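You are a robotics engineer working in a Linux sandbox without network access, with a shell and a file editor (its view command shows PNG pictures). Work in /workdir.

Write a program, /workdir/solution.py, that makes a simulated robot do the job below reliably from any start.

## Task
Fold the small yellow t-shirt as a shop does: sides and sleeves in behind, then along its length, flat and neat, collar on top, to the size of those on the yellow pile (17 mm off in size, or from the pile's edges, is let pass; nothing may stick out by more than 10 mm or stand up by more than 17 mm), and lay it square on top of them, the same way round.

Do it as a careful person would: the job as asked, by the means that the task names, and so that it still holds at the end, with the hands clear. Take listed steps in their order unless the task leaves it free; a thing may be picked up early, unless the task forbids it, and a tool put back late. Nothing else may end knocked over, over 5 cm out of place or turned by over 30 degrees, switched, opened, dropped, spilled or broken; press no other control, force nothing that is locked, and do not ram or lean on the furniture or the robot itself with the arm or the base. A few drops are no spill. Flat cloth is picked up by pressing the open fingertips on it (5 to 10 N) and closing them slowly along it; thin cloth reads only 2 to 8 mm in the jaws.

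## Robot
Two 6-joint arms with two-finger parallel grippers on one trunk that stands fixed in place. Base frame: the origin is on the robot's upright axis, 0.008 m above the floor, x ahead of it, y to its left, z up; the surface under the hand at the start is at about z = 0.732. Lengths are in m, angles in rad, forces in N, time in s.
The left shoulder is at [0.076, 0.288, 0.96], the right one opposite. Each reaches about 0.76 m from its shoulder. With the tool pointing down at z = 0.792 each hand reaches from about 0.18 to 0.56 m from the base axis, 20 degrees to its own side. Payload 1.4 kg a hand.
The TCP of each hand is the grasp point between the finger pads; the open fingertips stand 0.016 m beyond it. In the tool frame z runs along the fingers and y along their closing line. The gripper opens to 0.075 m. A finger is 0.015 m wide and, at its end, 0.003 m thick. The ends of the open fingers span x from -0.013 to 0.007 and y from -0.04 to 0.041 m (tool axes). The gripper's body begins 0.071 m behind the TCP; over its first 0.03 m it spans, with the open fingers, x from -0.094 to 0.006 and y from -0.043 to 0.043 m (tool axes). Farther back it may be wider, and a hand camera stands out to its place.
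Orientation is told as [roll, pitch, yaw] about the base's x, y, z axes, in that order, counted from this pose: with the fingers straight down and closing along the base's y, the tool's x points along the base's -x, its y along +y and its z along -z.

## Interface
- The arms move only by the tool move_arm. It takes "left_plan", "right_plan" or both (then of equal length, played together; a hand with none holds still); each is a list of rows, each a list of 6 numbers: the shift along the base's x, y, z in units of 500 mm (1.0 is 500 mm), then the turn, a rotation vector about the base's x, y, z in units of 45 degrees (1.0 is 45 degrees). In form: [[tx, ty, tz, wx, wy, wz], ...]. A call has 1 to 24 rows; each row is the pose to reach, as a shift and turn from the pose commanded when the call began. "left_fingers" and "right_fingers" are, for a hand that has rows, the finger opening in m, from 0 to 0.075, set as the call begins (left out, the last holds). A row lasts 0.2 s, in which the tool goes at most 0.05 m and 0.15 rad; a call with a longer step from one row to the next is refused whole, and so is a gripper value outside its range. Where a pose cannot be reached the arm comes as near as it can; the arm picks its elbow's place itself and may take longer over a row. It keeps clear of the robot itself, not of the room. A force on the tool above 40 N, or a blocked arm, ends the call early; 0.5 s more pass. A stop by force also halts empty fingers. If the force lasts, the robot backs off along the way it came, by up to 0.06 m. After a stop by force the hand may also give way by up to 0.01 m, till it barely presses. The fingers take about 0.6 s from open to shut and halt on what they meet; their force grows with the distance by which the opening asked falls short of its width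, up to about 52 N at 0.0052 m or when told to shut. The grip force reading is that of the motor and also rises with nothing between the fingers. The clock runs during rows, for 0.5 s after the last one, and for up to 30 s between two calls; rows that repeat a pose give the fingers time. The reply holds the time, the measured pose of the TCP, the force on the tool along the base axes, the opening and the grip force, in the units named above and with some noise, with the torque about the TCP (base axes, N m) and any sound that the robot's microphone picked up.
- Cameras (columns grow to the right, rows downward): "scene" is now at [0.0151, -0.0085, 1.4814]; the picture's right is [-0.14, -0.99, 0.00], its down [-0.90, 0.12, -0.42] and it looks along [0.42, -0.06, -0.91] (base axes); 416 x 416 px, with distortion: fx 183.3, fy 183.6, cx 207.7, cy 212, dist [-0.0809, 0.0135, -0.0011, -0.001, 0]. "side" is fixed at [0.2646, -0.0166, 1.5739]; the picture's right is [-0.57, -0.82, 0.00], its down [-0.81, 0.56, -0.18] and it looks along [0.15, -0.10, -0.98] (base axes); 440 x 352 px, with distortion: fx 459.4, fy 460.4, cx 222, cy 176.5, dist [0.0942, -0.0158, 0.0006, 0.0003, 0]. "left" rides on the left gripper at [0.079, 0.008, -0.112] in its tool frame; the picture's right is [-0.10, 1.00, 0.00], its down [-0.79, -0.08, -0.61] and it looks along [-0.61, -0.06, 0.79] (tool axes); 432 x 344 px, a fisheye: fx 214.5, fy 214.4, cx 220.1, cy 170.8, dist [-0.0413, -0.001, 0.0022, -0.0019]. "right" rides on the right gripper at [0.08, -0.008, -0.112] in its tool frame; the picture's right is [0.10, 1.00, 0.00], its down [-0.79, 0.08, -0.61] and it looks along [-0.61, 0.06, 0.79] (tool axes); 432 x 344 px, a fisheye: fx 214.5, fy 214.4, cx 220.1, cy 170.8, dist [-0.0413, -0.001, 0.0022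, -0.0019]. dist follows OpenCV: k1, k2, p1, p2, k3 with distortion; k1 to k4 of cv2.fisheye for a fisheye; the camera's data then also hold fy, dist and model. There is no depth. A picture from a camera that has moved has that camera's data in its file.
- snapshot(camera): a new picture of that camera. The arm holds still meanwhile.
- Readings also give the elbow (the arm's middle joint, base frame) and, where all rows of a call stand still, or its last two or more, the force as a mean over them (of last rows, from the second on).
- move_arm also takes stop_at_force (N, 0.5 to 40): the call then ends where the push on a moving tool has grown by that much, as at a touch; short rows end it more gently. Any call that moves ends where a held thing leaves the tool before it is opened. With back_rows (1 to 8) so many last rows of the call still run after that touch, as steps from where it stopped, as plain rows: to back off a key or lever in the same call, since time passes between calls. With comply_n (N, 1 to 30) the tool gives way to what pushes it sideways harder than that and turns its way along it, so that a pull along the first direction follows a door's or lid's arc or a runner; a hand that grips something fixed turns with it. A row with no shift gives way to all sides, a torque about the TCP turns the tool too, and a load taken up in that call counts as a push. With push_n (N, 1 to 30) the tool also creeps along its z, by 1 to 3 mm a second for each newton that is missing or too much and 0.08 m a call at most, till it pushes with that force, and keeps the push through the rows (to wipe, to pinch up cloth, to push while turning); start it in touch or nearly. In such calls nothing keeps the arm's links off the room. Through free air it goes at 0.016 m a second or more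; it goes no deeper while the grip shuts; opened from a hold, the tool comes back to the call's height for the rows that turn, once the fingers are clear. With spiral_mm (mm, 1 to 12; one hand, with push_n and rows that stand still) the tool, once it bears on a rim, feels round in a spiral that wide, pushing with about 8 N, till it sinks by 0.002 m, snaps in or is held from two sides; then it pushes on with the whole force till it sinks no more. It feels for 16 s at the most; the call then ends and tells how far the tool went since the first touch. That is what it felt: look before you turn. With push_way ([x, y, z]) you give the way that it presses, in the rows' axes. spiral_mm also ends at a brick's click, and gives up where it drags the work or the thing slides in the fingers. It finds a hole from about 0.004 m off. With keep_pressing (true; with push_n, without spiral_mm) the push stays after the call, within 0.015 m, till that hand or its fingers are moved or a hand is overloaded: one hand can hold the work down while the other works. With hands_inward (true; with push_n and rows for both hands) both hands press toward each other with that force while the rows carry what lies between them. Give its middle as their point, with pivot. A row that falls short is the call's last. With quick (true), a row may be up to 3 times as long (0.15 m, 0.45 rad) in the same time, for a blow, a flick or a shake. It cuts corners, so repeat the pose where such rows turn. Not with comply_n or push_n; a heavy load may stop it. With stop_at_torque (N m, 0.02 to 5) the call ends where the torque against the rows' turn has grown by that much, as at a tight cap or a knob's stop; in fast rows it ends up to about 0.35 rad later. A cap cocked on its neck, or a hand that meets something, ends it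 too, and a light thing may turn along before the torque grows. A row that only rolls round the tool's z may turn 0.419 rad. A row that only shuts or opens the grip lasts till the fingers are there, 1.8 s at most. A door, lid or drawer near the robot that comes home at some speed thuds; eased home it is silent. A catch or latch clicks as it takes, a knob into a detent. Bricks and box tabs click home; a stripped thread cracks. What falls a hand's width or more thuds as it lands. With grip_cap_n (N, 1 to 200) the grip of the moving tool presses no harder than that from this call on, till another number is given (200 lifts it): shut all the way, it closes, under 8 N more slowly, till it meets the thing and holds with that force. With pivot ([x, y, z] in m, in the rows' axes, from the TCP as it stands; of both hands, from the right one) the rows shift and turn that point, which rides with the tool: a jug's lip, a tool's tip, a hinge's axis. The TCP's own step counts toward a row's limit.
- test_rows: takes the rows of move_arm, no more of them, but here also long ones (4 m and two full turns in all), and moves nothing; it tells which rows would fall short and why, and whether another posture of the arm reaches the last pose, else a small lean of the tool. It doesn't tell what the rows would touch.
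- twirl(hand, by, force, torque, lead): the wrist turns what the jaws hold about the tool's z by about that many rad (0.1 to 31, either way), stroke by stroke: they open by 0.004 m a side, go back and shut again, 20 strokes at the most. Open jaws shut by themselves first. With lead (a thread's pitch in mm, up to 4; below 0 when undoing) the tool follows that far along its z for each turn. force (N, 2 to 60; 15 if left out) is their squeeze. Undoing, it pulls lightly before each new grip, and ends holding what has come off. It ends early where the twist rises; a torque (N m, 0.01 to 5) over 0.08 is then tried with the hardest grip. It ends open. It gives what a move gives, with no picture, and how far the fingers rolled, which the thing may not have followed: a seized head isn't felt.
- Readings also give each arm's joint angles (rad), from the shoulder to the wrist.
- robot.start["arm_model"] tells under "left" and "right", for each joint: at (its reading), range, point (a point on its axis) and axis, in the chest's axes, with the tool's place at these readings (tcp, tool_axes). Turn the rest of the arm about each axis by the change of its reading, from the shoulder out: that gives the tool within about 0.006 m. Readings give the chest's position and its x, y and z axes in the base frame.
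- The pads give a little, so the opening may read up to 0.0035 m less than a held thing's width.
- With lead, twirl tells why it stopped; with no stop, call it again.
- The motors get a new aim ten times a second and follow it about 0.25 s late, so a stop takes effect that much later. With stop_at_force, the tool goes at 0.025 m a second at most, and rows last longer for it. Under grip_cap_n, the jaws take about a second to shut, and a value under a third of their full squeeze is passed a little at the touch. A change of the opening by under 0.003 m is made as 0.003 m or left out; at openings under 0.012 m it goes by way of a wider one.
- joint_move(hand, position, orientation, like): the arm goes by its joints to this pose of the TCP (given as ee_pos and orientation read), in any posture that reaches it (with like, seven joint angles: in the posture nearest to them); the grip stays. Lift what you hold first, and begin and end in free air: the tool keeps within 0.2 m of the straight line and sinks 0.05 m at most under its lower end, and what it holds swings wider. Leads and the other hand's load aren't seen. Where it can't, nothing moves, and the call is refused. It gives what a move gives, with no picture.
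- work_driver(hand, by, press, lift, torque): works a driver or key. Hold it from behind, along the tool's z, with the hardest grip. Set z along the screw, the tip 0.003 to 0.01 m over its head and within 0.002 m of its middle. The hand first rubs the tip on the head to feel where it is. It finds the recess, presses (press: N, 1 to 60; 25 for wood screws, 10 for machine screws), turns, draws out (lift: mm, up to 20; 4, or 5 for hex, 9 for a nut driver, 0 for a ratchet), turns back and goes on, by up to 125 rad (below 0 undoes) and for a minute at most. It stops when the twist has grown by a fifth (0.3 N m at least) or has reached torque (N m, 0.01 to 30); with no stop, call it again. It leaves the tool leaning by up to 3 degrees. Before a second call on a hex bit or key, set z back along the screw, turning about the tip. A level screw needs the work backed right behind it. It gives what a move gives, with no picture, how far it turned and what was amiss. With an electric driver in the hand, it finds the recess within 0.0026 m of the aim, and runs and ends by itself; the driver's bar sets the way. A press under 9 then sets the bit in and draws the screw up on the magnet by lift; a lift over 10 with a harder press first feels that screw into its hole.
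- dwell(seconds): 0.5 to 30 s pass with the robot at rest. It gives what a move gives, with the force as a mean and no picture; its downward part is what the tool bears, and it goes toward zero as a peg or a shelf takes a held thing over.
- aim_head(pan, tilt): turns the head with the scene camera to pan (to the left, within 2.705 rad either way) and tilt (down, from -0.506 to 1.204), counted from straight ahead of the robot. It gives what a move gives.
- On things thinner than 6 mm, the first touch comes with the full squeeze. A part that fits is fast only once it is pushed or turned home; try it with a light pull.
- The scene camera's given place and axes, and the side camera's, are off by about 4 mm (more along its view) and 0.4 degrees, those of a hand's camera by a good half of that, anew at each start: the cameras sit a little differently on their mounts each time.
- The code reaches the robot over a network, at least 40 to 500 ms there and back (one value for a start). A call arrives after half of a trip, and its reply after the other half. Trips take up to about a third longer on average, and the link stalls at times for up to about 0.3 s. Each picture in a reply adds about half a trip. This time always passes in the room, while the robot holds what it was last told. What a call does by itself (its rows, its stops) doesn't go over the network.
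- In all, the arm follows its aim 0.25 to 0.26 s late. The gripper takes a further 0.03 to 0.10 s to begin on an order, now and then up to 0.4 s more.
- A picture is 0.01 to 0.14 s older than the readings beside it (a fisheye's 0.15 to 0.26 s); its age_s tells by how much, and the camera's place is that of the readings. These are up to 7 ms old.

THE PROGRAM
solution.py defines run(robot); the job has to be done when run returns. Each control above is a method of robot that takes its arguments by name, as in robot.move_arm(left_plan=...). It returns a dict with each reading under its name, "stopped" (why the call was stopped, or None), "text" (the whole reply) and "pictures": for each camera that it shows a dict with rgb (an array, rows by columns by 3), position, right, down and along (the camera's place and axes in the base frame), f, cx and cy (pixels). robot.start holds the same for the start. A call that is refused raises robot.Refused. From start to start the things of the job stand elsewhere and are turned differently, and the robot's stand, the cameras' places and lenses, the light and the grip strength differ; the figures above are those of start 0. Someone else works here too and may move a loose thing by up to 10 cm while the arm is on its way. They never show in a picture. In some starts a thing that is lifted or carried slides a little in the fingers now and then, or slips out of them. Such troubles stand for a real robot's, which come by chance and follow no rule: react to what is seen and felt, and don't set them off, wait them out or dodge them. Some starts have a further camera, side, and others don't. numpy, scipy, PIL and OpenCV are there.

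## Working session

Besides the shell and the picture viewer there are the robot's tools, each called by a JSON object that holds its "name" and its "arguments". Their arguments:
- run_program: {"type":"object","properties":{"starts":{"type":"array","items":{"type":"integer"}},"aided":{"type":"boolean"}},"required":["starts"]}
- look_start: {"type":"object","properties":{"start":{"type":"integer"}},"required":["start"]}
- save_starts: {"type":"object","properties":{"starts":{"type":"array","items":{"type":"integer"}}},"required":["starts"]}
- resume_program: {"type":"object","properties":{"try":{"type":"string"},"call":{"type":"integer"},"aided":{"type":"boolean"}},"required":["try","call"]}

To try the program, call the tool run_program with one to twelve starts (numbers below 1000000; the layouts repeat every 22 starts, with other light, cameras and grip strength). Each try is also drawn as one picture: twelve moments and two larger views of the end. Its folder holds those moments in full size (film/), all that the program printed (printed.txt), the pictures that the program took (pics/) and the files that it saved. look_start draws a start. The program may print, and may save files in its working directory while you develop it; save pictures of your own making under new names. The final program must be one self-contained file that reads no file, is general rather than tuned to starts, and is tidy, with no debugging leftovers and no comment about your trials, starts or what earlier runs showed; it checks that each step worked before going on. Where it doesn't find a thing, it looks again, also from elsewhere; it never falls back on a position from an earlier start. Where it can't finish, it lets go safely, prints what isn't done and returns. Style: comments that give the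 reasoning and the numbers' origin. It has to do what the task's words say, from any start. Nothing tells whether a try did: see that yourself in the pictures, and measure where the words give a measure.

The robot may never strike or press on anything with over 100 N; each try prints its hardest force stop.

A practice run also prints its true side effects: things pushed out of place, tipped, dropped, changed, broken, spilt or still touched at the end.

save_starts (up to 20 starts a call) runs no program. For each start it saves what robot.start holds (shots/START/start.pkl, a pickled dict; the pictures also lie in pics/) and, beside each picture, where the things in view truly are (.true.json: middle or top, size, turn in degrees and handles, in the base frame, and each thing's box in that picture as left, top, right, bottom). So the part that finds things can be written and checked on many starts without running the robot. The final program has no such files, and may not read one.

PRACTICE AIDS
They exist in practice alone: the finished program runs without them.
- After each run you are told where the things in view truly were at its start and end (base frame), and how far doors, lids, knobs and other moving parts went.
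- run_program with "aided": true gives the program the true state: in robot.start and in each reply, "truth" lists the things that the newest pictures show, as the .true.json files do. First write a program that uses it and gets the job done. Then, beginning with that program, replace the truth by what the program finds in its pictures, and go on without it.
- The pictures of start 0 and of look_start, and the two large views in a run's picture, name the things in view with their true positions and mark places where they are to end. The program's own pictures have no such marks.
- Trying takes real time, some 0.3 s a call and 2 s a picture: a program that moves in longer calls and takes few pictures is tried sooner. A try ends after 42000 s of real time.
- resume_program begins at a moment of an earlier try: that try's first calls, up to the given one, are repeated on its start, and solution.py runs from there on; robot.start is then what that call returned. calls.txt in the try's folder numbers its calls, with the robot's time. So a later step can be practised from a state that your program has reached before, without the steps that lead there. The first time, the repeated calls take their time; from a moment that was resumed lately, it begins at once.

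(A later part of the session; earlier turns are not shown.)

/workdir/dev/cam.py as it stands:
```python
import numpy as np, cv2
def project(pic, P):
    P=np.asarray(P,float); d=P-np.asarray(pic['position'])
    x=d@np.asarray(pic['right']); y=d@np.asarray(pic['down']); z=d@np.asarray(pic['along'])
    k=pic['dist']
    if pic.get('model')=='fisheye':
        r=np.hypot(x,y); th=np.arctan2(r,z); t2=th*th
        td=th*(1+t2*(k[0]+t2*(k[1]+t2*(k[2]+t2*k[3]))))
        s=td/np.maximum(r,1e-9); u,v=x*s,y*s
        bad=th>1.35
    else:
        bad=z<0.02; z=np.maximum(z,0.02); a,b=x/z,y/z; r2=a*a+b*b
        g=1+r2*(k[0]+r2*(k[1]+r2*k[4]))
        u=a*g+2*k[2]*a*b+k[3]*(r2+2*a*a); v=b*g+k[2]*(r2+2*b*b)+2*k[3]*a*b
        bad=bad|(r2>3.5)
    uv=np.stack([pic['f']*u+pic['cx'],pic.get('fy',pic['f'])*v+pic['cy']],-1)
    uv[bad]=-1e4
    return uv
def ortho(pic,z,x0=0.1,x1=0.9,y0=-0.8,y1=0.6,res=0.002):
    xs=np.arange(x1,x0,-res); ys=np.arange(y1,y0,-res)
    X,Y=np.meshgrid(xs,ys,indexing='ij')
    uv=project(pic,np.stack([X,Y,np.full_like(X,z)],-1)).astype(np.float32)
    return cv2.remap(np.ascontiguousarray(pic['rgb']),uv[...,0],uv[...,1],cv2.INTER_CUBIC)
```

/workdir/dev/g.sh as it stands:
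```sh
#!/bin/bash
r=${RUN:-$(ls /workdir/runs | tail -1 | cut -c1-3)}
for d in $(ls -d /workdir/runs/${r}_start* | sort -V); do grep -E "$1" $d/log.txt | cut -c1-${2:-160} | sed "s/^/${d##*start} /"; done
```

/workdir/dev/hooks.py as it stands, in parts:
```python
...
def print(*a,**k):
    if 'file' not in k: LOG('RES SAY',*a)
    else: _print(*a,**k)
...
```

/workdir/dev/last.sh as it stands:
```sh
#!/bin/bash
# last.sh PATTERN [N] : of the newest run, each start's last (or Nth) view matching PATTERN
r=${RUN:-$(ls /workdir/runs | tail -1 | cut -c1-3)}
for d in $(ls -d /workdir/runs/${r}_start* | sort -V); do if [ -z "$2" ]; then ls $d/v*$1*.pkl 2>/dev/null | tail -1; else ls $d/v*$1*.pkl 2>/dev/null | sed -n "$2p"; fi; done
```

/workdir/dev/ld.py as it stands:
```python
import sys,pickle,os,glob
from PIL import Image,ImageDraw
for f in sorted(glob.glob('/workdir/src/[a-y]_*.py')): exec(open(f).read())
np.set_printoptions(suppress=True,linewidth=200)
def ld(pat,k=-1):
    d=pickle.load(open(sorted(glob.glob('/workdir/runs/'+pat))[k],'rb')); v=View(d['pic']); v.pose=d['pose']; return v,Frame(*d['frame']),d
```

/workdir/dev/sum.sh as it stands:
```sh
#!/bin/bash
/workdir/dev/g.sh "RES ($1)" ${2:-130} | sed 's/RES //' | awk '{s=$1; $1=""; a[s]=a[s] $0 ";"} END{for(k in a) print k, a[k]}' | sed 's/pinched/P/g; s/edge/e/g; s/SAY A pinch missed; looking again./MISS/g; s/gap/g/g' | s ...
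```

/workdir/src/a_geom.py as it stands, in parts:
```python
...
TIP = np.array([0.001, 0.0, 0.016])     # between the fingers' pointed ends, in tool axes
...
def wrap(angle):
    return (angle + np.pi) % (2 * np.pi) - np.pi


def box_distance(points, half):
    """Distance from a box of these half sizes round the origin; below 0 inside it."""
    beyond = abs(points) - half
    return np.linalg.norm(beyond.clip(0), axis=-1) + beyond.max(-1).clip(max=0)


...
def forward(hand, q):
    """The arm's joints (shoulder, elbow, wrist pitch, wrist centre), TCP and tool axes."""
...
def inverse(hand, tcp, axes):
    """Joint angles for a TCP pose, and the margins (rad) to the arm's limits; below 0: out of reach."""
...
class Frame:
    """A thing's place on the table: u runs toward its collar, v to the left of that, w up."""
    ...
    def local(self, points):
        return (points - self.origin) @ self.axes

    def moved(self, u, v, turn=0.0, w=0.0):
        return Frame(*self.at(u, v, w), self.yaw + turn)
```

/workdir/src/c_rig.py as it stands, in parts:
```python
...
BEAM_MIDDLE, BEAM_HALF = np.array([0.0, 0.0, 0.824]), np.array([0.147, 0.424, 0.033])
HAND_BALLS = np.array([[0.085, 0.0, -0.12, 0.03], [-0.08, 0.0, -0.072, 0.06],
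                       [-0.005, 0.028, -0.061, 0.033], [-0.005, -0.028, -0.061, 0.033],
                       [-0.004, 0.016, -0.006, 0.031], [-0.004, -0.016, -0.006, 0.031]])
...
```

View /tmp/a.png

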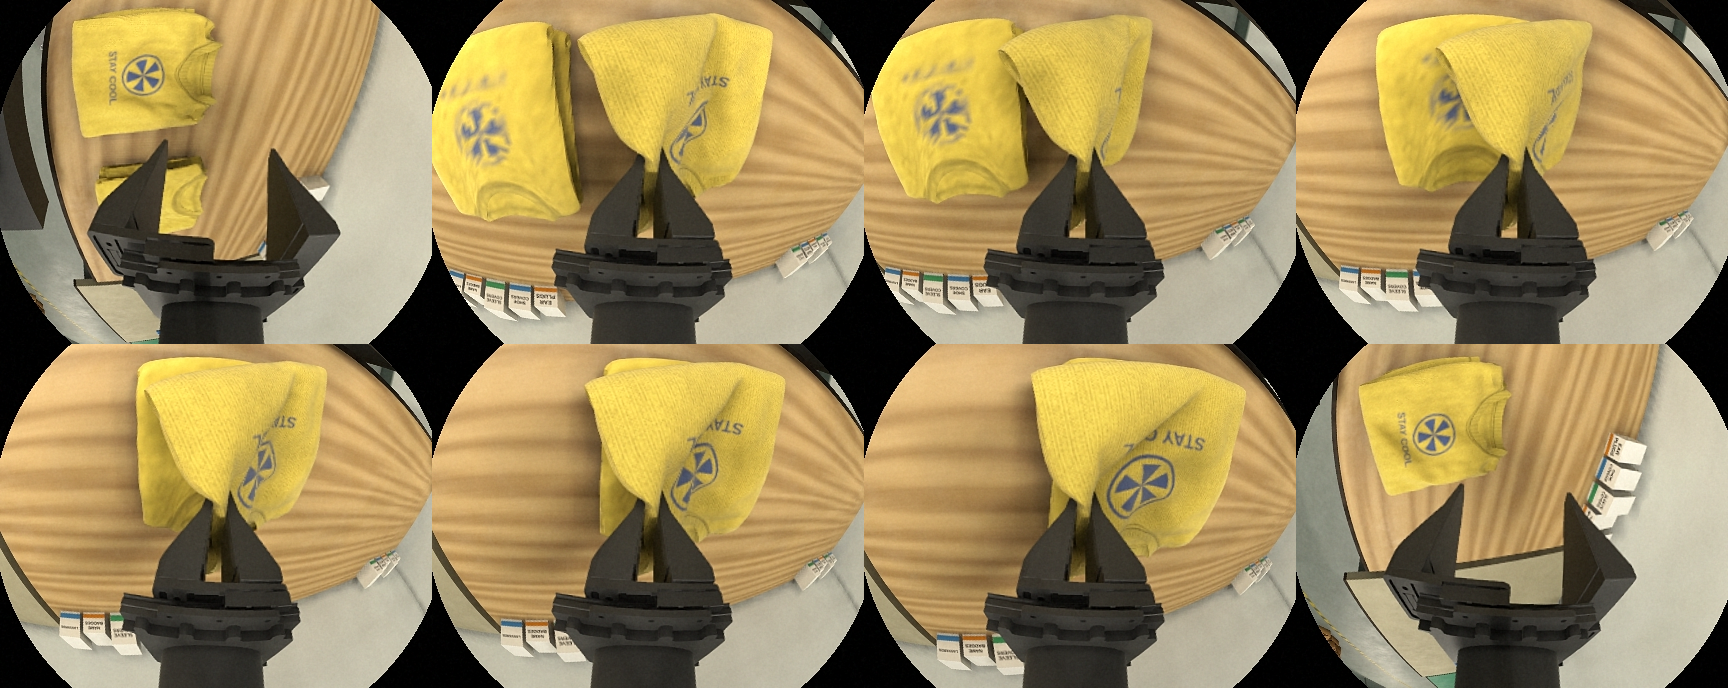

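```bash
cd /workdir && python3 - <<'E'
exec(open('/workdir/dev/ld.py').read())
_,P,_=ld('035_start4/v19*'); P=P.moved(0.22,0)
for f in ['v01','v02','v03','v04','v18','v19']:
    v,F,d=ld(f'035_start4/{f}*'); F=F.moved(0.22,0)
    t=[t for t in d['truth'] if 'own_corners' in t][0]
    print(f,(P.local(F.origin)*1e3).round(),np.degrees(F.yaw-P.yaw).round(1),(P.local(np.array(t['corners']))*1e3).round().tolist(), (P.local(d['tips']['right'][0])*1e3).round())
for t in d['truth']: print({k:v for k,v in t.items()})
print(P.origin,np.degrees(P.yaw))
E
W=330 python3 dev/top.py runs/035_start4/v02* runs/035_start4/v18* runs/035_start4/v19* $(ls runs/034_start4/v*right_pile*)
```

```text
v01 [ -6. 245. -44.] 2.1 [[-118.0, 342.0, -15.0], [-114.0, 158.0, -27.0], [88.0, 167.0, -21.0], [91.0, 329.0, -25.0]] [-290.  -94.  179.]
v02 [ -6. 245. -44.] 2.1 [[-118.0, 342.0, -15.0], [-114.0, 158.0, -27.0], [88.0, 167.0, -21.0], [91.0, 329.0, -25.0]] [ 33. 229. 172.]
v03 [ -6. 245. -44.] 2.1 [[-118.0, 342.0, -15.0], [-114.0, 158.0, -27.0], [88.0, 167.0, -21.0], [91.0, 329.0, -25.0]] [-11. 179.  46.]
v04 [0. 0. 0.] 0.0 [[-125.0, 276.0, -17.0], [-92.0, 102.0, 22.0], [110.0, 151.0, 16.0], [86.0, 274.0, -25.0]] [-13. 153.  26.]
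v18 [0. 0. 0.] 0.0 [[-125.0, 74.0, 27.0], [-104.0, -112.0, 16.0], [113.0, -68.0, 9.0], [87.0, 83.0, 15.0]] [ 39. -18. 215.]
v19 [0. 0. 0.] 0.0 [[-125.0, 74.0, 27.0], [-104.0, -112.0, 16.0], [113.0, -68.0, 9.0], [87.0, 83.0, 15.0]] [-289.  -89.  177.]
{'name': 'small yellow t-shirt', 'centre': [0.351, -0.5, 0.798], 'corners': [[0.242, -0.421, 0.808], [0.273, -0.605, 0.797], [0.487, -0.549, 0.79], [0.453, -0.4, 0.796]], 'top_z': 0.821, 'own_corners': [[0.413, -0.437, 0.789], [0.43, -0.536, 0.79], [0.345, -0.523, 0.797], [0.343, -0.479, 0.789]], 'lies_open': 0.29, 'neck': [0.471, -0.499, 0.786]}
{'name': 'folded yellow t-shirt', 'centre': [0.369, -0.491, 0.773], 'size': [0.189, 0.229, 0.021], 'yaw': -87.0, 'tilt': 0, 'foot_top_z': [0.763, 0.784]}
{'name': 'folded yellow t-shirt', 'centre': [0.381, -0.483, 0.752], 'size': [0.189, 0.229, 0.021], 'yaw': -90.0, 'tilt': 0, 'foot_top_z': [0.74, 0.765]}
[ 0.37060915 -0.48778244  0.78088343] 3.144917306248745/workdir/dev/top.py:11: RuntimeWarning: divide by zero encountered in scalar divide
  a=cv2.remap(d['pic']['rgb'],uv[...,0],uv[...,1],cv2.INTER_CUBIC); a=(a*(205/np.percentile(a[...,0],90))).clip(0,255).astype(np.uint8)
/workdir/dev/top.py:11: RuntimeWarning: invalid value encountered in multiply
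  a=cv2.remap(d['pic']['rgb'],uv[...,0],uv[...,1],cv2.INTER_CUBIC); a=(a*(205/np.percentile(a[...,0],90))).clip(0,255).astype(np.uint8)
/workdir/dev/top.py:11: RuntimeWarning: invalid value encountered in cast
  a=cv2.remap(d['pic']['rgb'],uv[...,0],uv[...,1],cv2.INTER_CUBIC); a=(a*(205/np.percentile(a[...,0],90))).clip(0,255).astype(np.uint8)
```

View /tmp/a.png

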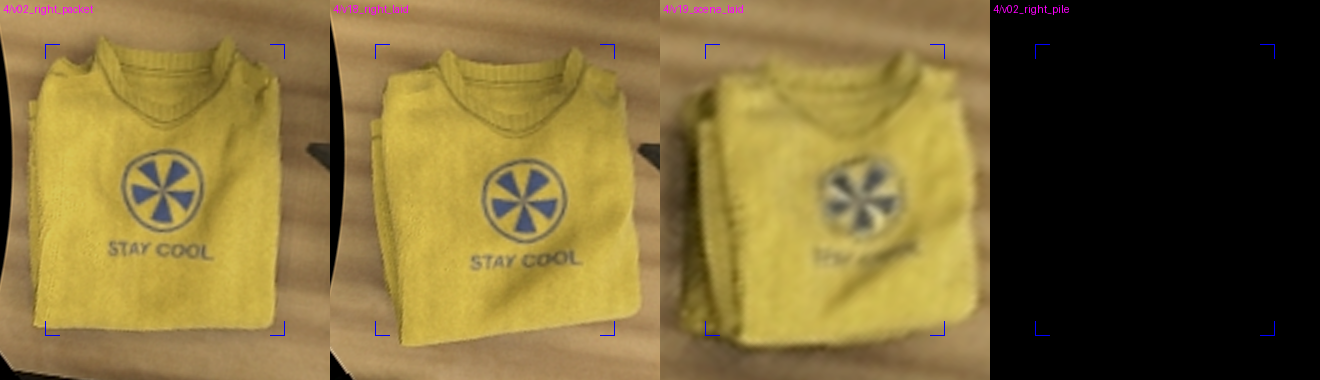

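```bash
cd /workdir && grep -v truth runs/035_start4/log.txt | cut -c1-150; RUN=031 dev/sum.sh 'packet|located' | cut -c1-260;  RUN=034 dev/sum.sh 'packet|located' | cut -c1-260
```

```text
packet   t=159.0 rt=626 r tip=[258.1 -16.9 216.1] lag=[-2.2  2.8  1.1] [ 0.1 -0.2  0.3] F=[1.3, -1.0, 1.9] gap=75.1 gf=0.0 m=0.62 
RES packet 225 [190 195] [6 10] -0.1
packet   t=162.9 rt=628 r tip=[212.4 -65.9  90.3] lag=[-1.2  2.   0.3] [-0.1  0.2 -0.1] F=[-2.1, 0.4, -0.8] gap=50.0 gf=0.1 m=0.58 
packet   t=165.0 rt=632 r tip=[213.1 -66.7  15.6] lag=[-0.4  1.3 -0.4] [-0.1  0.1 -0.1] F=[1.0, 0.0, 2.3] gap=50.0 gf=0.0 m=0.84 
packet   t=166.8 rt=647 r tip=[212.6 -66.9   6.8] lag=[-0.8  1.1 -9.2] [-0.1  0.2 -0.1] F=[0.0, -0.5, 4.8] gap=50.0 gf=0.0 m=0.86 
packet   t=168.9 rt=672 r tip=[210.6 -60.3   7.2] lag=[-3.1  7.  -8.8] [ 1.7  0.9 -0.6] F=[-1.8, 0.0, 7.8] gap=7.9 gf=35.4 m=0.85 
RES gap 7.9 [7]
packet   t=170.3 rt=689 r tip=[212.8 -65.   32.7] lag=[-0.9  2.9  2.6] [ 0.5  0.1 -0.3] F=[0.3, -0.4, -3.1] gap=7.7 gf=33.4 m=0.78 
drag     t=171.7 rt=704 r tip=[206.7 152.6  26.1] lag=[-1.4  2.4  1. ] [ 0.3 -0.  -0.1] F=[0.5, -0.2, -1.7] gap=7.7 gf=34.3 m=0.64 
RES at 150 25.0 [-125 276 -17 -92 102 22 110 151 16 86 274 -25]
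drag     t=174.0 rt=732 r tip=[206.9 127.7  70.2] lag=[-1.3  2.6  0.2] [-0.2 -0.2  0. ] F=[-3.8, 2.7, -1.1] gap=7.6 gf=33.9 m=0.42 
RES at 125 70 [-122 226 -22 -86 72 69 108 114 56 87 211 -27]
drag     t=176.3 rt=758 r tip=[207.2  81.1  75.3] lag=[-1.   1.1  0.2] [-0.2 -0.3 -0.2] F=[-5.3, 2.1, -0.2] gap=7.6 gf=33.8 m=0.33 
RES at 80 75 [-120 178 -22 -86 26 75 108 67 62 88 159 -27]
drag     t=178.6 rt=785 r tip=[206.6  32.5  82.4] lag=[-1.6  2.5  2.3] [-0.2 -0.1 -0.2] F=[-4.0, 3.4, -0.8] gap=7.6 gf=33.9 m=0.22 
RES at 30 80 [-121 143 -11 -87 -21 73 107 23 67 88 134 -22]
drag     t=181.1 rt=830 r tip=[207.2 -28.1  76.9] lag=[-1.   3.1  1.8] [ 0.2 -0.1 -0.1] F=[-5.0, 4.0, -1.1] gap=7.6 gf=33.9 m=0.10 
RES at -31 75 [-126 100 19 -87 -79 61 108 -32 61 86 109 2]
drag     t=183.2 rt=853 r tip=[206.7 -58.7  50.9] lag=[-1.4  2.5  0.9] [0.1 0.1 0. ] F=[-5.2, 4.3, -1.1] gap=7.6 gf=33.9 m=0.11 
RES at -61 50 [-125 79 24 -89 -104 32 107 -61 37 87 87 14]
drag     t=185.2 rt=875 r tip=[207.4 -73.8  19.8] lag=[-0.7  2.3  1.8] [ 0.3 -0.  -0.3] F=[-6.4, 6.1, -0.1] gap=7.7 gf=33.7 m=0.12 
RES at -76 18.0 [-124 73 28 -96 -110 9 109 -70 8 87 83 16]
drag     t=187.3 rt=896 r tip=[208.3 -74.5  19.5] lag=[0.2 1.7 1.5] [ 0.4 -0.1  0.1] F=[-2.8, 2.6, 1.0] gap=29.7 gf=0.0 m=0.11 
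drag     t=189.5 rt=908 r tip=[ 208.1 -104.4   80.1] lag=[-0.   1.7  0.1] [ 0.2  0.  -0. ] F=[-0.1, 0.4, -1.3] gap=29.5 gf=0.1 m=0.10 
laid     t=192.9 rt=910 r tip=[259.5 -18.5 214.8] lag=[-0.6  1.5 -0.2] [-0.1  0.1  0. ] F=[2.5, -3.0, 1.7] gap=75.1 gf=0.1 m=0.29 
RES packet 220 [195 201] [0 -6] 6.0
laid     t=196.0 rt=912 r tip=[-69.1 -89.2 177.4] lag=[ 0.8  2.3 -0.4] [ 0.1 -0.4 -0.3] F=[0.0, -2.8, 0.0] gap=75.1 gf=0.0 m=0.24 
RES end [-125 74 27 -104 -112 16 113 -68 9 87 83 15]
0  located 81 [20 2] -0.6; located 99 [-9 0] -5.6; located 100 [-13 1] 0.1; packet 222 [175 188] [2 0] 1.5;
1  located 55 [19 2] 2.3; located 56 [0 -1] -8.5; located 87 [-1 4] -0.6; packet 221 [180 192] [1 -2] -0.3;
4  located 53 [17 0] 2.1; located 64 [-2 12] 16.4; located 64 [-2 15] -3.4; packet 216 [192 199] [1 -5] -0.1;
6  located 72 [16 7] -3.6; located 92 [3 9] 11.7; located 95 [-6 7] -0.1; packet 215 [174 182] [-2 -1] -0.4;
7  located 77 [26 1] -5.2; located 73 [10 5] 6.3; located 65 [9 8] 0.6;
9  located 77 [21 -4] 0.9; located 95 [3 5] -5.9; located 97 [-8 5] -1.2; packet 218 [184 196] [-2 -1] 1.3;
11  located 77 [22 -5] -1.2; located 64 [4 5] 7.4; located 70 [3 7] -0.1;
13  located 43 [34 -5] -4.4; located 70 [2 18] -0.2; located 67 [-21 -15] -1.7; located 69 [-16 -13] -0.5; located 66 [-14 -12] 0.7; packet 212 [189 206] [-6 -5] -2.4;
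15  located 67 [20 -2] -0.5; located 91 [-4 2] -3.7; located 93 [-10 1] -0.8; packet 220 [184 197] [-1 0] 1.5;
20  located 66 [15 3] -7.4; located 98 [3 3] 10.7; located 98 [-11 4] 0.5; packet 222 [180 198] [2 2] -0.4;
0  located 71 [13 9] -5.2; located 100 [-5 -6] -3.7; located 100 [-11 -1] -1.2; packet 214 [181 190] [-1 2] 1.3;
1  located 40 [3 0] 3.4; located 44 [23 -11] -14.3; located 57 [-25 -3] -4.6; located 59 [-7 4] 0.8; packet 234 [186 196] [13 2] 1.1;
4  located 50 [9 -5] 4.3; located 47 [2 3] -12.5; located 57 [-6 0] 2.1; packet 225 [189 196] [5 10] -0.1;
6  located 63 [16 8] -5.3; located 74 [-8 14] 10.7; located 76 [-9 5] 0.7; packet 219 [179 191] [2 -1] -0.6;
7  located 52 [2 6] 0.6; located 87 [14 -4] 9.3; located 57 [14 1] 1.2; packet 218 [181 196] [-1 6] -2.2;
9  located 57 [7 -3] -3.7; located 76 [2 8] -3.6; located 77 [-7 3] -1.3; packet 218 [183 198] [0 3] 2.3;
10  located 72 [4 5] -0.3; located 81 [16 0] 11.4; located 90 [-6 8] -1.0; packet 217 [172 190] [-2 5] 2.2;
11  located 49 [11 10] -5.5; located 33 [17 118] -13.4; located 44 [2 -2] 6.1; located 43 [-1 -3] 3.6; packet 214 [191 194] [-7 10] -1.4;
12  located 77 [4 0] 1.2; located 93 [6 11] 6.2; located 88 [-5 6] -2.2; packet 220 [177 189] [1 6] 0.6;
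13  located 48 [7 -2] -4.9; located 55 [6 11] -3.9; located 67 [-21 -17] -2.2; located 66 [-13 -13] -1.0; packet 225 [187 198] [0 7] 3.7;
15  located 62 [19 0] -0.6; located 92 [-1 1] -4.3; located 93 [-11 0] -1.7; packet 228 [177 194] [4 0] 0.1;
20  located 50 [9 -2] -1.1; located 60 [0 21] 8.3; located 64 [-6 5] 0.6; packet 214 [188 200] [-1 -1] 2.0;
```

```bash
cd /workdir && grep -v truth runs/034_start11/log.txt | grep -A14 -m1 "RES located" | cut -c1-260; echo; grep -v truth runs/034_start20/log.txt | grep -B8 -A6 -m1 "force" | cut -c1-240
```

```text
RES located 49 [11 10] -5.5
turn     t=105.7 rt=600 r tip=[232.6   9.5  80. ] lag=[-1.5  0.5 -0.1] [-0.2  0.1 -0.1] F=[-1.1, -2.4, 0.2] gap=74.9 gf=0.1 m=0.82 
   EXTRA {'right hand out of reach, approached as far as the arm can': "row 2 (row 2: the arm would meet the robot's body; short by 0.011 m and 0.0 rad)"}
turn     t=106.9 rt=601 r tip=[231.3  10.3  57.6] lag=[0. 0. 0.] [0. 0. 0.] F=[1.0, 2.7, -1.1] gap=74.9 gf=0.0 m=0.85 right hand out of reach, approached as far as the arm can: row 2 (row 2: the arm would meet the robot's body; short by 0.011 m and 0.0 rad)
   EXTRA {'right hand out of reach, approached as far as the arm can': "row 1 (row 1: the arm would meet the robot's body; short by 0.0 m and 0.0 rad)"}
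turn     t=107.7 rt=602 r tip=[231.4  10.4  57.6] lag=[0. 0. 0.] [0. 0. 0.] F=[1.3, 1.5, -0.1] gap=74.9 gf=0.1 m=0.85 right hand out of reach, approached as far as the arm can: row 1 (row 1: the arm would meet the robot's body; short by 0.0 m and 0.0 rad)
   EXTRA {'right hand out of reach, approached as far as the arm can': "row 1 (row 1: the arm would meet the robot's body; short by 0.014 m and 0.035 rad)"}
turn     t=108.5 rt=602 r tip=[231.4  10.4  57.6] lag=[0. 0. 0.] [0. 0. 0.] F=[0.9, 1.5, -0.6] gap=74.9 gf=0.0 m=0.85 right hand out of reach, approached as far as the arm can: row 1 (row 1: the arm would meet the robot's body; short by 0.014 m and 0.035 rad)
turn     t=113.5 rt=604 r tip=[228.3 119.3  87.5] lag=[0.2 1.3 7.6] [-0.  -0.2  0.4] F=[0.2, 1.3, 1.8] gap=74.9 gf=0.1 m=0.77 
turn     t=117.1 rt=606 r tip=[403.1 528.4 230.3] lag=[-1.1  1.3  0. ] [-0.3 -0.2  0.1] F=[-0.4, -4.4, 1.0] gap=74.9 gf=0.1 m=0.24 
RES located 33 [17 118] -13.4
turn     t=121.9 rt=609 r tip=[237.2 117.8  79.9] lag=[ 0.7 -0.2  0. ] [ 0.4  0.1 -0. ] F=[0.0, -0.3, 0.8] gap=74.9 gf=0.0 m=0.75 
turn     t=123.5 rt=617 r tip=[236.8 118.7  16.2] lag=[0.  0.7 1.3] [ 0.2 -0.2  0.1] F=[-0.7, -1.0, 2.7] gap=74.9 gf=0.1 m=0.96 
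turn     t=125.5 rt=648 r tip=[237.  118.6   9.4] lag=[ 0.3  0.7 -5.5] [ 0.3 -0.   0.1] F=[0.3, -0.5, 5.4] gap=74.9 gf=0.1 m=0.98 
turn     t=128.7 rt=712 r tip=[218.2 -39.4   8.6] lag=[ 0.5  7.5 -6. ] [ 2.2  0.2 -0.5] F=[1.7, 4.4, 9.6] gap=74.9 gf=0.2 m=0.69 

RES strip [168 177] [87 84 85 88 89] [84 85 86 88 89] [412 3]
RES shove [-60 -160] -5.3 [188 36]
len      t=82.6 rt=344 l tip=[36.7 -6.2 83.2] lag=[ 0.1 -0.8  3.2] [0.2 0.1 0.3] F=[-0.5, 1.4, 1.3] gap=74.9 gf=0.1 m=0.47 
len      t=82.6 rt=344 r tip=[245.7 -44.7  81.8] lag=[0.5 1.1 1.9] [ 0.  -0.2  0. ] F=[1.1, 0.8, 1.5] gap=74.9 gf=0.2 m=0.09 
len      t=85.0 rt=348 l tip=[36.3 -5.6 17.2] lag=[-0.2 -0.2  2.3] [0.2 0.2 0.2] F=[-2.0, 0.5, 1.3] gap=74.9 gf=0.0 m=0.36 
len      t=85.0 rt=348 r tip=[246.5 -44.5  16.2] lag=[1.2 1.3 1.3] [ 0.1 -0.1 -0.1] F=[-9.4, -7.0, 1.3] gap=74.9 gf=0.0 m=0.09 
len      t=87.5 rt=375 l tip=[38.  -7.8  7.4] lag=[ 1.6 -2.2 -7.7] [-0.4 -0.4 -0.1] F=[-1.7, 1.5, 7.3] gap=74.9 gf=0.1 m=0.36 
len      t=87.5 rt=375 r tip=[246.5 -40.4   7.9] lag=[ 1.   5.2 -7.2] [1.5 0.  0.5] F=[-8.6, -7.4, 6.0] gap=74.9 gf=0.0 m=0.09 
   EXTRA {'stopped in row 3 (left hand)': 'the force on the tool passed its limit at 48 N (the readings are from after the stop); the commanded pose is now the measured one'}
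len      t=89.2 rt=397 l tip=[ 38.1 -14.3   7.2] lag=[0. 0. 0.] [0. 0. 0.] F=[0.1, 2.3, 5.9] gap=74.9 gf=0.1 m=0.34 stopped in row 3 (left hand): the force on the tool passed its limit at 48 N (the readings are from after the stop); the com
len      t=89.2 rt=397 r tip=[243.6 -52.2  11.4] lag=[0. 0. 0.] [0. 0. 0.] F=[-6.9, -4.8, 1.2] gap=74.9 gf=0.1 m=0.19 stopped in row 3 (left hand): the force on the tool passed its limit at 48 N (the readings are from after the stop); the c
len      t=93.1 rt=417 l tip=[ -28.1 -170.9   89.6] lag=[-1.7 -0.5  9.5] [-0.5 -0.2 -0.3] F=[0.6, 1.1, 0.0] gap=74.9 gf=0.1 m=0.55 
len      t=93.1 rt=417 r tip=[ 175.3 -244.7   84.1] lag=[-0.8 -2.9  4.2] [-0.5  0.1 -0.5] F=[3.1, 2.7, -0.7] gap=74.9 gf=0.0 m=1.00 
len      t=98.8 rt=420 l tip=[-23.8 360.9 226.6] lag=[ 0.3  0.7 -2.6] [ 0.4 -0.6 -0.3] F=[-1.1, -1.8, -0.8] gap=74.9 gf=0.1 m=0.26 
len      t=98.8 rt=420 r tip=[-195.1 -755.5  230.8] lag=[-1.7 -3.8  1.3] [ 0.8 -0.   0. ] F=[0.6, -1.9, 1.5] gap=74.9 gf=0.0 m=0.21 
```

```bash
cd /workdir && python3 - <<'E'
exec(open('/workdir/dev/ld.py').read())
v,F,d=ld('034_start11/v*turn*',1)
tip,ax=d['tips']['right']; print(tip)
for dz in (0,-0.022,-0.065):
    q=inverse('right',tip+[0,0,dz]-ax@TIP,ax)[0]; J=forward('right',q)[0]; print(q.round(2),J.round(3).tolist())
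    print('balls',(box_distance(tip+[0,0,dz]-ax@TIP+HAND_BALLS[:,:3]@ax.T-BEAM_MIDDLE,BEAM_HALF)-HAND_BALLS[:,3]).round(3))
E
grep -n "test_rows" dev/*.py | head; cat dev/col.py | head -60
```

```text
[ 0.27344855 -0.03932204  0.80738923]
[ 1.01  0.46  1.91  0.78 -0.   -1.23] [[0.071, -0.283, 0.96], [0.132, -0.184, 1.197], [0.246, -0.003, 1.064], [0.246, -0.003, 0.99]]
balls [0.168 0.026 0.072 0.114 0.08  0.105]
[ 1.01  0.5   1.94  0.7  -0.   -1.23] [[0.071, -0.283, 0.96], [0.138, -0.175, 1.191], [0.246, -0.003, 1.042], [0.246, -0.003, 0.968]]
balls [0.16  0.018 0.068 0.112 0.08  0.105]
[ 1.01  0.61  1.98  0.55 -0.   -1.23] [[0.071, -0.283, 0.96], [0.151, -0.155, 1.176], [0.246, -0.003, 0.999], [0.246, -0.003, 0.925]]
balls [0.15  0.017 0.068 0.112 0.083 0.108]
dev/e2.py:33:    print(robot.test_rows(left_plan=[[0,-1.0,-0.2,0,0,-2]],right_plan=[[0.2,1.1,-0.2,0,0,2]]))
dev/e4.py:19:        try: r=robot.test_rows(**call)
dev/e8.py:9:            out.append((yy,z,yaw,p,l,op,robot.test_rows(right_plan=rows)['text']))
import sys; sys.path.insert(0,'/workdir/dev')
from cam import *
import pickle, json, glob
from scipy.optimize import least_squares
from scipy.spatial.transform import Rotation as Rot
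from scipy.ndimage import map_coordinates
HALF=[(-0.002,0.167),(0.259,0.168),(0.247,0.204),(0.338,0.262),(0.352,0.246),(0.393,0.176),(0.406,0.149),(0.437,0.071),(0.451,0.054),(0.438,0.031),(0.4345,0.0)]
POLY=np.array(HALF+[(u,-v) for u,v in HALF[-2::-1]])
def samples(poly,step=0.008):
    P=[];N=[]
    for a,b in zip(poly,np.roll(poly,-1,0)):
        L=np.linalg.norm(b-a); n=max(1,int(L/step)); d=(b-a)/L
        for k in range(n): P.append(a+(b-a)*(k+.5)/n); N.append([-d[1],d[0]])
    return np.array(P),np.array(N)
def yel(rgb):
    f=np.log(cv2.GaussianBlur(rgb.astype(np.float32),(0,0),0.6)+12)
    return 2*f[...,1]-f[...,0]-f[...,2]
def frame(t):
    c=np.array(t['own_corners']); o=(c[0]+c[1])/2; v=(c[1]-c[0]+c[2]-c[3]); v[2]=0; v/=np.linalg.norm(v); u=np.array([v[1],-v[0],0]); return o,u,v
def moved(pic,x,piv):
    R=Rot.from_rotvec(x[3:]).as_matrix(); q=dict(pic)
    q['position']=piv+R@(pic['position']-piv)+x[:3]
    for k in('right','down','along'): q[k]=R@pic[k]
    return q
def fitcam(pic,t,piv):
    o,u,v=frame(t); P,N=samples(POLY); P3=o+P[:,:1]*u+P[:,1:]*v; N3=N[:,:1]*u+N[:,1:]*v
    Y=yel(pic['rgb']); hi=np.percentile(Y,96); 
    f=np.log(pic['rgb'].astype(np.float32)+12); rb=f[...,0]-f[...,2]
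    wood=np.median(Y[(rb>0.4)&(Y<hi*0.6)]); th=(hi+wood)/2
    x=np.zeros(6)
    for rng in (30,30,20,12,6,4,4):
        q=moved(pic,x,piv); a=project(q,P3); tg=project(q,P3+0.001*np.cross([0,0,1],N3))-a; n=np.stack([-tg[:,1],tg[:,0]],1); n/=np.linalg.norm(n,axis=1)[:,None]+1e-9
        n*=np.sign(((project(q,P3+0.001*N3)-a)*n).sum(1))[:,None]
        s=np.arange(-rng,rng+.1,0.5); pts=a[:,None]+s[None,:,None]*n[:,None]
        y=map_coordinates(Y,[pts[...,1],pts[...,0]],order=1,cval=np.nan)-th
        cr=(y[:,:-1]>0)&(y[:,1:]<=0); cost=np.where(cr,abs(s[:-1]),1e9); k=cost.argmin(1); i=np.arange(len(k)); ok=cost[i,k]<1e8
        d=s[k]+0.5*y[i,k]/(y[i,k]-y[i,k+1]+1e-9); e=a+d[:,None]*n; out=np.nan_to_num(e+3*n)
        ok&=map_coordinates(rb,[out[:,1],out[:,0]],order=1)>0.35
        r=least_squares(lambda x:((project(moved(pic,x,piv),P3[ok])-e[ok])*n[ok]).sum(1),x,loss='soft_l1',f_scale=max(0.5,rng/10)); x=r.x
    return x,ok.sum(),np.median(abs(r.fun)),hi,wood
if __name__=='__main__':
  np.set_printoptions(suppress=True,linewidth=200)
  for s in range(0,14):
    d=pickle.load(open(f'shots/{s}/start.pkl','rb')); t=json.load(open(f'shots/{s}/pics/000_scene.true.json'))['things'][0]
    for h in('left','right'):
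        x,n,r,hi,w=fitcam(d['pictures'][h],t,np.array(d[h+'_ee_pos'])); print(s,h,(x[:3]*1e3).round(1),np.degrees(x[3:]).round(1),n,round(r,2),round(hi,2),round(w,2))
  t=json.load(open(f'shots/4/pics/000_scene.true.json'))['things'][0]
  for f in sorted(glob.glob('runs/004_start4/s0[3-6]*.pkl')):
    d=pickle.load(open(f,'rb')); h=list(d['pictures'])[0]; pic=d['pictures'][h]
    print(list(d.keys()))
    piv=pic['position']+0.137*pic['along']
    x,n,r,hi,w=fitcam(pic,t,piv); print(f,(x[:3]*1e3).round(1),np.degrees(x[3:]).round(1),n,round(r,2))
```

```bash
cd /workdir && cat dev/e4.py dev/e8.py; grep -l "test_rows" runs/*/calls.txt | head; for f in $(grep -l "test_rows" runs/*/calls.txt | head -5); do ls $(dirname $f) | tr '\n' ' '; echo; grep -i -m2 "row" $(dirname $f)/printed.txt | cut -c1-700; done
```

```text
import re
def run(robot):
    rig=Rig(robot); rng=np.random.default_rng(START); out=[]
    rig.swing({'left':np.array([0.1,.3,1.6,1.1,0,0]),'right':np.array([-0.1,.3,1.6,1.1,0,0])})
    t0=time.time()
    def rnd(h,c):
        while True:
            p=c+rng.normal(0,1,3)*[0.11,0.07,0.04]; p[2]=0.78+abs(p[2]-0.78)
            az=np.arctan2(p[1]-0.3*SIDE[h],p[0]-0.06)
            R=aim(az,rng.uniform(-0.1,0.9),rng.uniform(-0.6,0.6))@rot_z(rng.uniform(-1.8,1.8))
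            if p[0]>0.2 and inverse(h,p,R)[1]>0.1: return p,R
    while time.time()-t0<200:
        c=np.array([rng.uniform(0.33,0.48),rng.uniform(-0.15,0.15),0.78])
        G={h:rnd(h,c) for h in HANDS}; call={}; Q={}
        for h in HANDS:
            q=inverse(h,*G[h])[0]; Q[h]=[q+[SIDE[h]*a,0,0,0,0,0] for a in np.linspace(0.46,0,24)]
            tcp,axes=rig.asked[h]
            call[h+'_plan']=[np.append((p-tcp)/0.5,rot_vector(a@axes.T)/(np.pi/4)).tolist() for p,a in [forward(h,x)[1:] for x in Q[h]]]
        try: r=robot.test_rows(**call)
        except robot.Refused as e: LOG(e); continue
        out.append((Q,r['text']))
    pickle.dump(out,open('col.pkl','wb'))
def run(robot):
    rig=Rig(robot); rig.park(); out=[]; rng=np.random.default_rng(START); h='right'; op={19:0.04,41:0.025,63:0.04,85:0.0}[START]
    for y,yaw0,n in ((0.1,1.5,30),(0.0,1.5,40),(-0.1,1.5,40),(-0.05,0.7,20),(-0.36,-1.4,20),(-0.43,-1.57,50),(-0.48,-1.57,40),(-0.53,-1.8,20)):
        rig.travel({h:(np.array([0.36,y,0.92]),aim(yaw0,0.5 if y>-0.2 else 0.1))},fingers=op)
        for k in range(2*n):
            yaw=yaw0+rng.uniform(-0.45,0.45); p=rng.uniform(-0.5,0.5) if y<-0.2 else rng.uniform(0.3,0.8); l=rng.uniform(-0.4,0.4); z=rng.uniform(0.73,0.8)+0.04*(y<-0.2)+0.07*(k%4==0); yy=y+rng.uniform(-0.03,0.03)
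            A=aim(yaw,p,l); tcp,axes=rig.asked[h]; xs=0.29-0.007*np.arange(24)
            rows=[np.append((np.array([x,yy,z])-A@TIP-tcp)/0.5,rot_vector(A@axes.T)/(np.pi/4)).tolist() for x in xs]
            out.append((yy,z,yaw,p,l,op,robot.test_rows(right_plan=rows)['text']))
    pickle.dump(out,open('probe.pkl','wb'))
runs/006_start13/calls.txt
runs/006_start19/calls.txt
runs/006_start4/calls.txt
runs/006_start41/calls.txt
runs/006_start63/calls.txt
runs/006_start8/calls.txt
runs/009_start19/calls.txt
runs/009_start6/calls.txt
runs/016_start19/calls.txt
runs/018_start19/calls.txt
cal.pkl calls.txt film film.png pics printed.txt s01_scene_.pkl s02_scene_.pkl s03_scene_.pkl s04_scene_.pkl s05_scene_.pkl solution.py 
{'stopped': None, 'text': 'left hand would fall short: row 1 (row 1: the arm would meet the other arm; short by 0.032 m and 0.105 rad; another posture of the arm reaches the last pose)\nright hand would fall short: row 1 (row 1: the arm would meet the other arm; short by 0.037 m and 0.105 rad; another posture of the arm reaches the last pose)', 'left hand would fall short': 'row 1 (row 1: the arm would meet the other arm; short by 0.032 m and 0.105 rad; another posture of the arm reaches the last pose)', 'right hand would fall short': 'row 1 (row 1: the arm would meet the other arm; short by 0.037 m and 0.105 rad; another posture of the arm reaches the last pose)', 'truth': [{'name': 'small 
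cal.pkl calls.txt film film.png pics printed.txt s01_scene_.pkl s02_scene_.pkl s03_scene_.pkl s04_scene_.pkl s05_scene_.pkl solution.py 
{'stopped': None, 'text': 'left hand would fall short: row 1 (row 1: the arm would meet the other arm; short by 0.032 m and 0.105 rad; another posture of the arm reaches the last pose)\nright hand would fall short: row 1 (row 1: the arm would meet the other arm; short by 0.037 m and 0.105 rad; another posture of the arm reaches the last pose)', 'left hand would fall short': 'row 1 (row 1: the arm would meet the other arm; short by 0.032 m and 0.105 rad; another posture of the arm reaches the last pose)', 'right hand would fall short': 'row 1 (row 1: the arm would meet the other arm; short by 0.037 m and 0.105 rad; another posture of the arm reaches the last pose)', 'truth': [{'name': 'small 
cal.pkl calls.txt film film.png pics printed.txt s01_scene_.pkl s02_scene_.pkl s03_scene_.pkl s04_scene_.pkl s05_scene_.pkl solution.py 
{'stopped': None, 'text': 'left hand would fall short: row 1 (row 1: the arm would meet the other arm; short by 0.033 m and 0.105 rad; another posture of the arm reaches the last pose)\nright hand would fall short: row 1 (row 1: the arm would meet the other arm; short by 0.048 m and 0.14 rad; another posture of the arm reaches the last pose)', 'left hand would fall short': 'row 1 (row 1: the arm would meet the other arm; short by 0.033 m and 0.105 rad; another posture of the arm reaches the last pose)', 'right hand would fall short': 'row 1 (row 1: the arm would meet the other arm; short by 0.048 m and 0.14 rad; another posture of the arm reaches the last pose)', 'truth': [{'name': 'small ye
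cal.pkl calls.txt film film.png pics printed.txt s01_scene_.pkl s02_scene_.pkl s03_scene_.pkl s04_scene_.pkl s05_scene_.pkl solution.py 
{'stopped': None, 'text': 'left hand would fall short: row 1 (row 1: the arm would meet the other arm; short by 0.032 m and 0.105 rad; another posture of the arm reaches the last pose)\nright hand would fall short: row 1 (row 1: the arm would meet the other arm; short by 0.048 m and 0.14 rad; another posture of the arm reaches the last pose)', 'left hand would fall short': 'row 1 (row 1: the arm would meet the other arm; short by 0.032 m and 0.105 rad; another posture of the arm reaches the last pose)', 'right hand would fall short': 'row 1 (row 1: the arm would meet the other arm; short by 0.048 m and 0.14 rad; another posture of the arm reaches the last pose)', 'truth': [{'name': 'small ye
cal.pkl calls.txt film film.png pics printed.txt s01_scene_.pkl s02_scene_.pkl s03_scene_.pkl s04_scene_.pkl s05_scene_.pkl solution.py 
{'stopped': None, 'text': 'left hand would fall short: row 1 (row 1: the arm would meet the other arm; short by 0.032 m and 0.105 rad; another posture of the arm reaches the last pose)\nright hand would fall short: row 1 (row 1: the arm would meet the other arm; short by 0.037 m and 0.105 rad; another posture of the arm reaches the last pose)', 'left hand would fall short': 'row 1 (row 1: the arm would meet the other arm; short by 0.032 m and 0.105 rad; another posture of the arm reaches the last pose)', 'right hand would fall short': 'row 1 (row 1: the arm would meet the other arm; short by 0.037 m and 0.105 rad; another posture of the arm reaches the last pose)', 'truth': [{'name': 'small 
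```

```bash
cd /workdir && cat > dev/land.py <<'E'
"""truth before and after the drag, in the frame of the pile's true top shirt: fold corners' u (left,right), v of corners (fold-left, collar-left | fold-right, collar-right)"""
exec(open('/workdir/dev/ld.py').read())
import re
r=os.environ.get('RUN') or sorted(os.listdir('/workdir/runs'))[-1][:3]
def tr(f): return pickle.load(open(f,'rb'))['truth'] or []
def top(T):
    p=sorted([t for t in T if t['name'].startswith('folded')],key=lambda t:-t['centre'][2])
    return Frame(p[0]['centre'][0],p[0]['centre'][1],p[0]['foot_top_z'][1],wrap(np.radians(p[0]['yaw']+90))) if p else None
def show(T,P,z0):
    t=[t for t in T if 'own_corners' in t][0]; c=P.local(np.array(t['corners']))*1e3; m=c.mean(0)
    c=np.array([c[np.argmax((c-m)[:,:2]@d)] for d in([-1,1],[-1,-1],[1,-1],[1,1])])
    a=np.degrees(np.arctan2(c[1,0]-c[0,0],c[0,1]-c[1,1]))
    return 'fold u %4.0f %4.0f (%4.1f°) L %3.0f %3.0f R %4.0f %4.0f neck %3.0f %3.0f hem %3.0f %3.0f top %2.0f'%(c[0,0],c[1,0],a,c[0,1],c[3,1],c[1,1],c[2,1],*P.local(np.array(t['neck']))[:2]*1e3,*P.local(np.array(t['own_corners'][:2]))[:,0]*1e3,(t['top_z']-z0)*1e3)
for d in sorted(glob.glob(f'/workdir/runs/{r}_start*'),key=lambda s:int(s.split('start')[1])):
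    a=sorted(glob.glob(d+'/v*t_packet.pkl')); b=sorted(glob.glob(d+'/v*_laid.pkl')); s=d.split('start')[1]
    if not b: print(s,'-'); continue
    P0,P=top(tr(a[-1])) or top(tr(b[-1])),top(tr(b[-1]))
    if P is None: P=P0
    g=re.findall(r'RES gap (\S+)',open(d+'/log.txt').read())[-1]
    if len(sys.argv)>1: print('%4s'%s,show(tr(a[-1]),P0,P0.origin[2]-0.044))
    print('%4s'%s,show(tr(b[-1]),P,P.origin[2]),'gap',g,'pile',(P0.local(P.origin)[:2]*1e3).round().astype(int),round(np.degrees(P.yaw-P0.yaw)))
E
RUN=031 python3 dev/land.py b; RUN=034 python3 dev/land.py b
```

```text
   0 fold u -117 -122 (-1.6°) L 335 326 R  160  151 neck  83 244 hem  70  69 top 47
   0 fold u -109  -87 ( 7.2°) L  78  95 R  -95  -87 neck  94  -5 hem  82  84 top 42 gap 8.4 pile [0 0] 0
1 -
   4 fold u -117 -113 ( 1.4°) L 344 332 R  160  170 neck 104 250 hem  49  57 top 38
   4 fold u  -72  -92 (-6.1°) L 108  57 R  -77 -115 neck  95 -48 hem  79  61 top 44 gap 8.8 pile [0 0] 0
   6 fold u -124 -118 ( 1.7°) L 339 345 R  163  171 neck  89 251 hem  55  59 top 41
   6 fold u  -76  -97 (-7.0°) L 104  80 R  -68 -116 neck  93 -48 hem  89  75 top 47 gap 8.4 pile [0 0] 0
   7 fold u  -95  -96 (-0.3°) L 341 336 R  163  171 neck 114 253 hem  81  80 top 38
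   7 fold u -101  -85 ( 5.6°) L  78  73 R  -85 -100 neck  96 -16 hem  69  69 top 46 gap 9.0 pile [0 0] 0
   9 fold u -107 -116 (-3.4°) L 336 346 R  174  177 neck  95 253 hem  61  57 top 43
   9 fold u  -98  -77 ( 7.0°) L  89  91 R  -88  -91 neck 103  -1 hem  68  63 top 47 gap 6.9 pile [0 0] 0
  10 fold u -118 -119 (-0.3°) L 341 345 R  175  165 neck  94 244 hem  46  62 top 41
  10 fold u -110  -93 ( 6.0°) L  76  89 R  -93  -95 neck  89 -22 hem  55  70 top 42 gap 8.1 pile [0 0] 0
  11 fold u -119 -107 ( 4.3°) L 328 341 R  168  162 neck -121 251 hem -92 -84 top 39
  11 fold u  -99  -91 ( 2.4°) L  96  80 R  -81  -95 neck -93   3 hem -67 -62 top 43 gap 5.1 pile [0 0] 0
  12 fold u -102 -116 (-4.4°) L 349 345 R  176  166 neck  99 257 hem  73  60 top 42
  12 fold u  -81  -90 (-3.0°) L 112 104 R  -59 -103 neck 101 -12 hem  79  59 top 58 gap 8.5 pile [ 1 -8] 2
  13 fold u -121 -123 (-0.6°) L 332 340 R  149  156 neck  95 250 hem  60  42 top 35
  13 fold u -103  -93 ( 3.0°) L  87  90 R  -99 -105 neck 104  -9 hem  72  50 top 44 gap 7.9 pile [0 0] 0
  15 fold u -115 -121 (-1.8°) L 339 339 R  164  152 neck  94 241 hem  52  45 top 37
  15 fold u -113 -105 ( 2.6°) L  75  87 R  -97 -107 neck 100 -15 hem  59  51 top 43 gap 10.1 pile [0 0] 0
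  20 fold u -114 -101 ( 4.0°) L 341 338 R  159  167 neck  94 250 hem  72  69 top 40
  20 fold u  -94  -78 ( 4.8°) L 110  87 R  -81  -99 neck  94 -15 hem  83  73 top 45 gap 6.6 pile [0 0] 0Traceback (most recent call last):
  File "/workdir/dev/land.py", line 19, in <module>
    g=re.findall(r'RES gap (\S+)',open(d+'/log.txt').read())[-1]
      ~~~~~~~~~~~~~~~~~~~~~~~~~~~~~~~~~~~~~~~~~~~~~~~~~~~~~~^^^^
IndexError: list index out of range
```

```bash
cd /workdir && sed -i "s/g=re.findall(r'RES gap (\\\\S+)',open(d+'\/log.txt').read())\[-1\]/g=(re.findall(r'drag .* gap=(\\\\S+)',open(d+'\/log.txt').read()) or '-')[0]/" dev/land.py && RUN=031 python3 dev/land.py b; RUN=031; export RUN; W=190 python3 dev/top.py $(dev/last.sh t_packet 1) / $(dev/last.sh t_laid)
```

```text
   0 fold u -122 -122 ( 0.3°) L 328 334 R  164  161 neck  82 252 hem  67  66 top 41
   0 fold u -100 -101 (-0.6°) L 106 106 R  -59  -77 neck  97   9 hem  86  76 top 35 gap 5.3 pile [ 0 -6] 1
   1 fold u -110  -94 ( 5.1°) L 338 347 R  165  162 neck  93 252 hem  83  83 top 43
   1 fold u -106  -79 ( 8.7°) L 103 113 R  -71  -81 neck  97  12 hem  88  85 top 43 gap 4.8 pile [0 0] 0
   4 fold u -104 -111 (-2.4°) L 355 349 R  169  170 neck  83 244 hem  87  90 top 40
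   4 fold u   12   36 ( 3.8°) L 281 281 R  -88  -59 neck  95  -2 hem  42 128 top 44 gap 3.2 pile [ 0 -1] 0
   6 fold u -118 -113 ( 1.6°) L 340 345 R  174  182 neck  48 249 hem  80  80 top 46
   6 fold u  -65  -95 (-10.5°) L 122  79 R  -40  -77 neck  74  -6 hem 118  92 top 49 gap 4.3 pile [0 0] 0
7 -
   9 fold u -111 -113 (-0.8°) L 343 338 R  179  163 neck  84 251 hem  81  79 top 42
   9 fold u    3   50 ( 7.2°) L 278 278 R  -88  -88 neck  92  19 hem  57 123 top 36 gap 3.2 pile [0 0] 0
10 -
11 -
12 -
  13 fold u -118 -123 (-1.7°) L 331 325 R  148  128 neck  71 232 hem  83  73 top 35
  13 fold u  -98  -83 ( 4.5°) L 122 120 R  -62  -89 neck  93  18 hem 101  93 top 39 gap 7.8 pile [0 0] 0
  15 fold u -116 -121 (-1.6°) L 338 326 R  162  156 neck  76 256 hem  85  82 top 43
  15 fold u -102  -98 ( 1.3°) L 111 104 R  -66  -73 neck  88  25 hem 101  97 top 35 gap 5.0 pile [ 0 -3] 0
  20 fold u -117 -116 ( 0.3°) L 343 347 R  169  163 neck  87 259 hem  77  76 top 39
  20 fold u  -93 -100 (-2.1°) L 111 107 R  -65  -94 neck  97  -5 hem  98  83 top 40 gap 5.5 pile [0 0] 0
```

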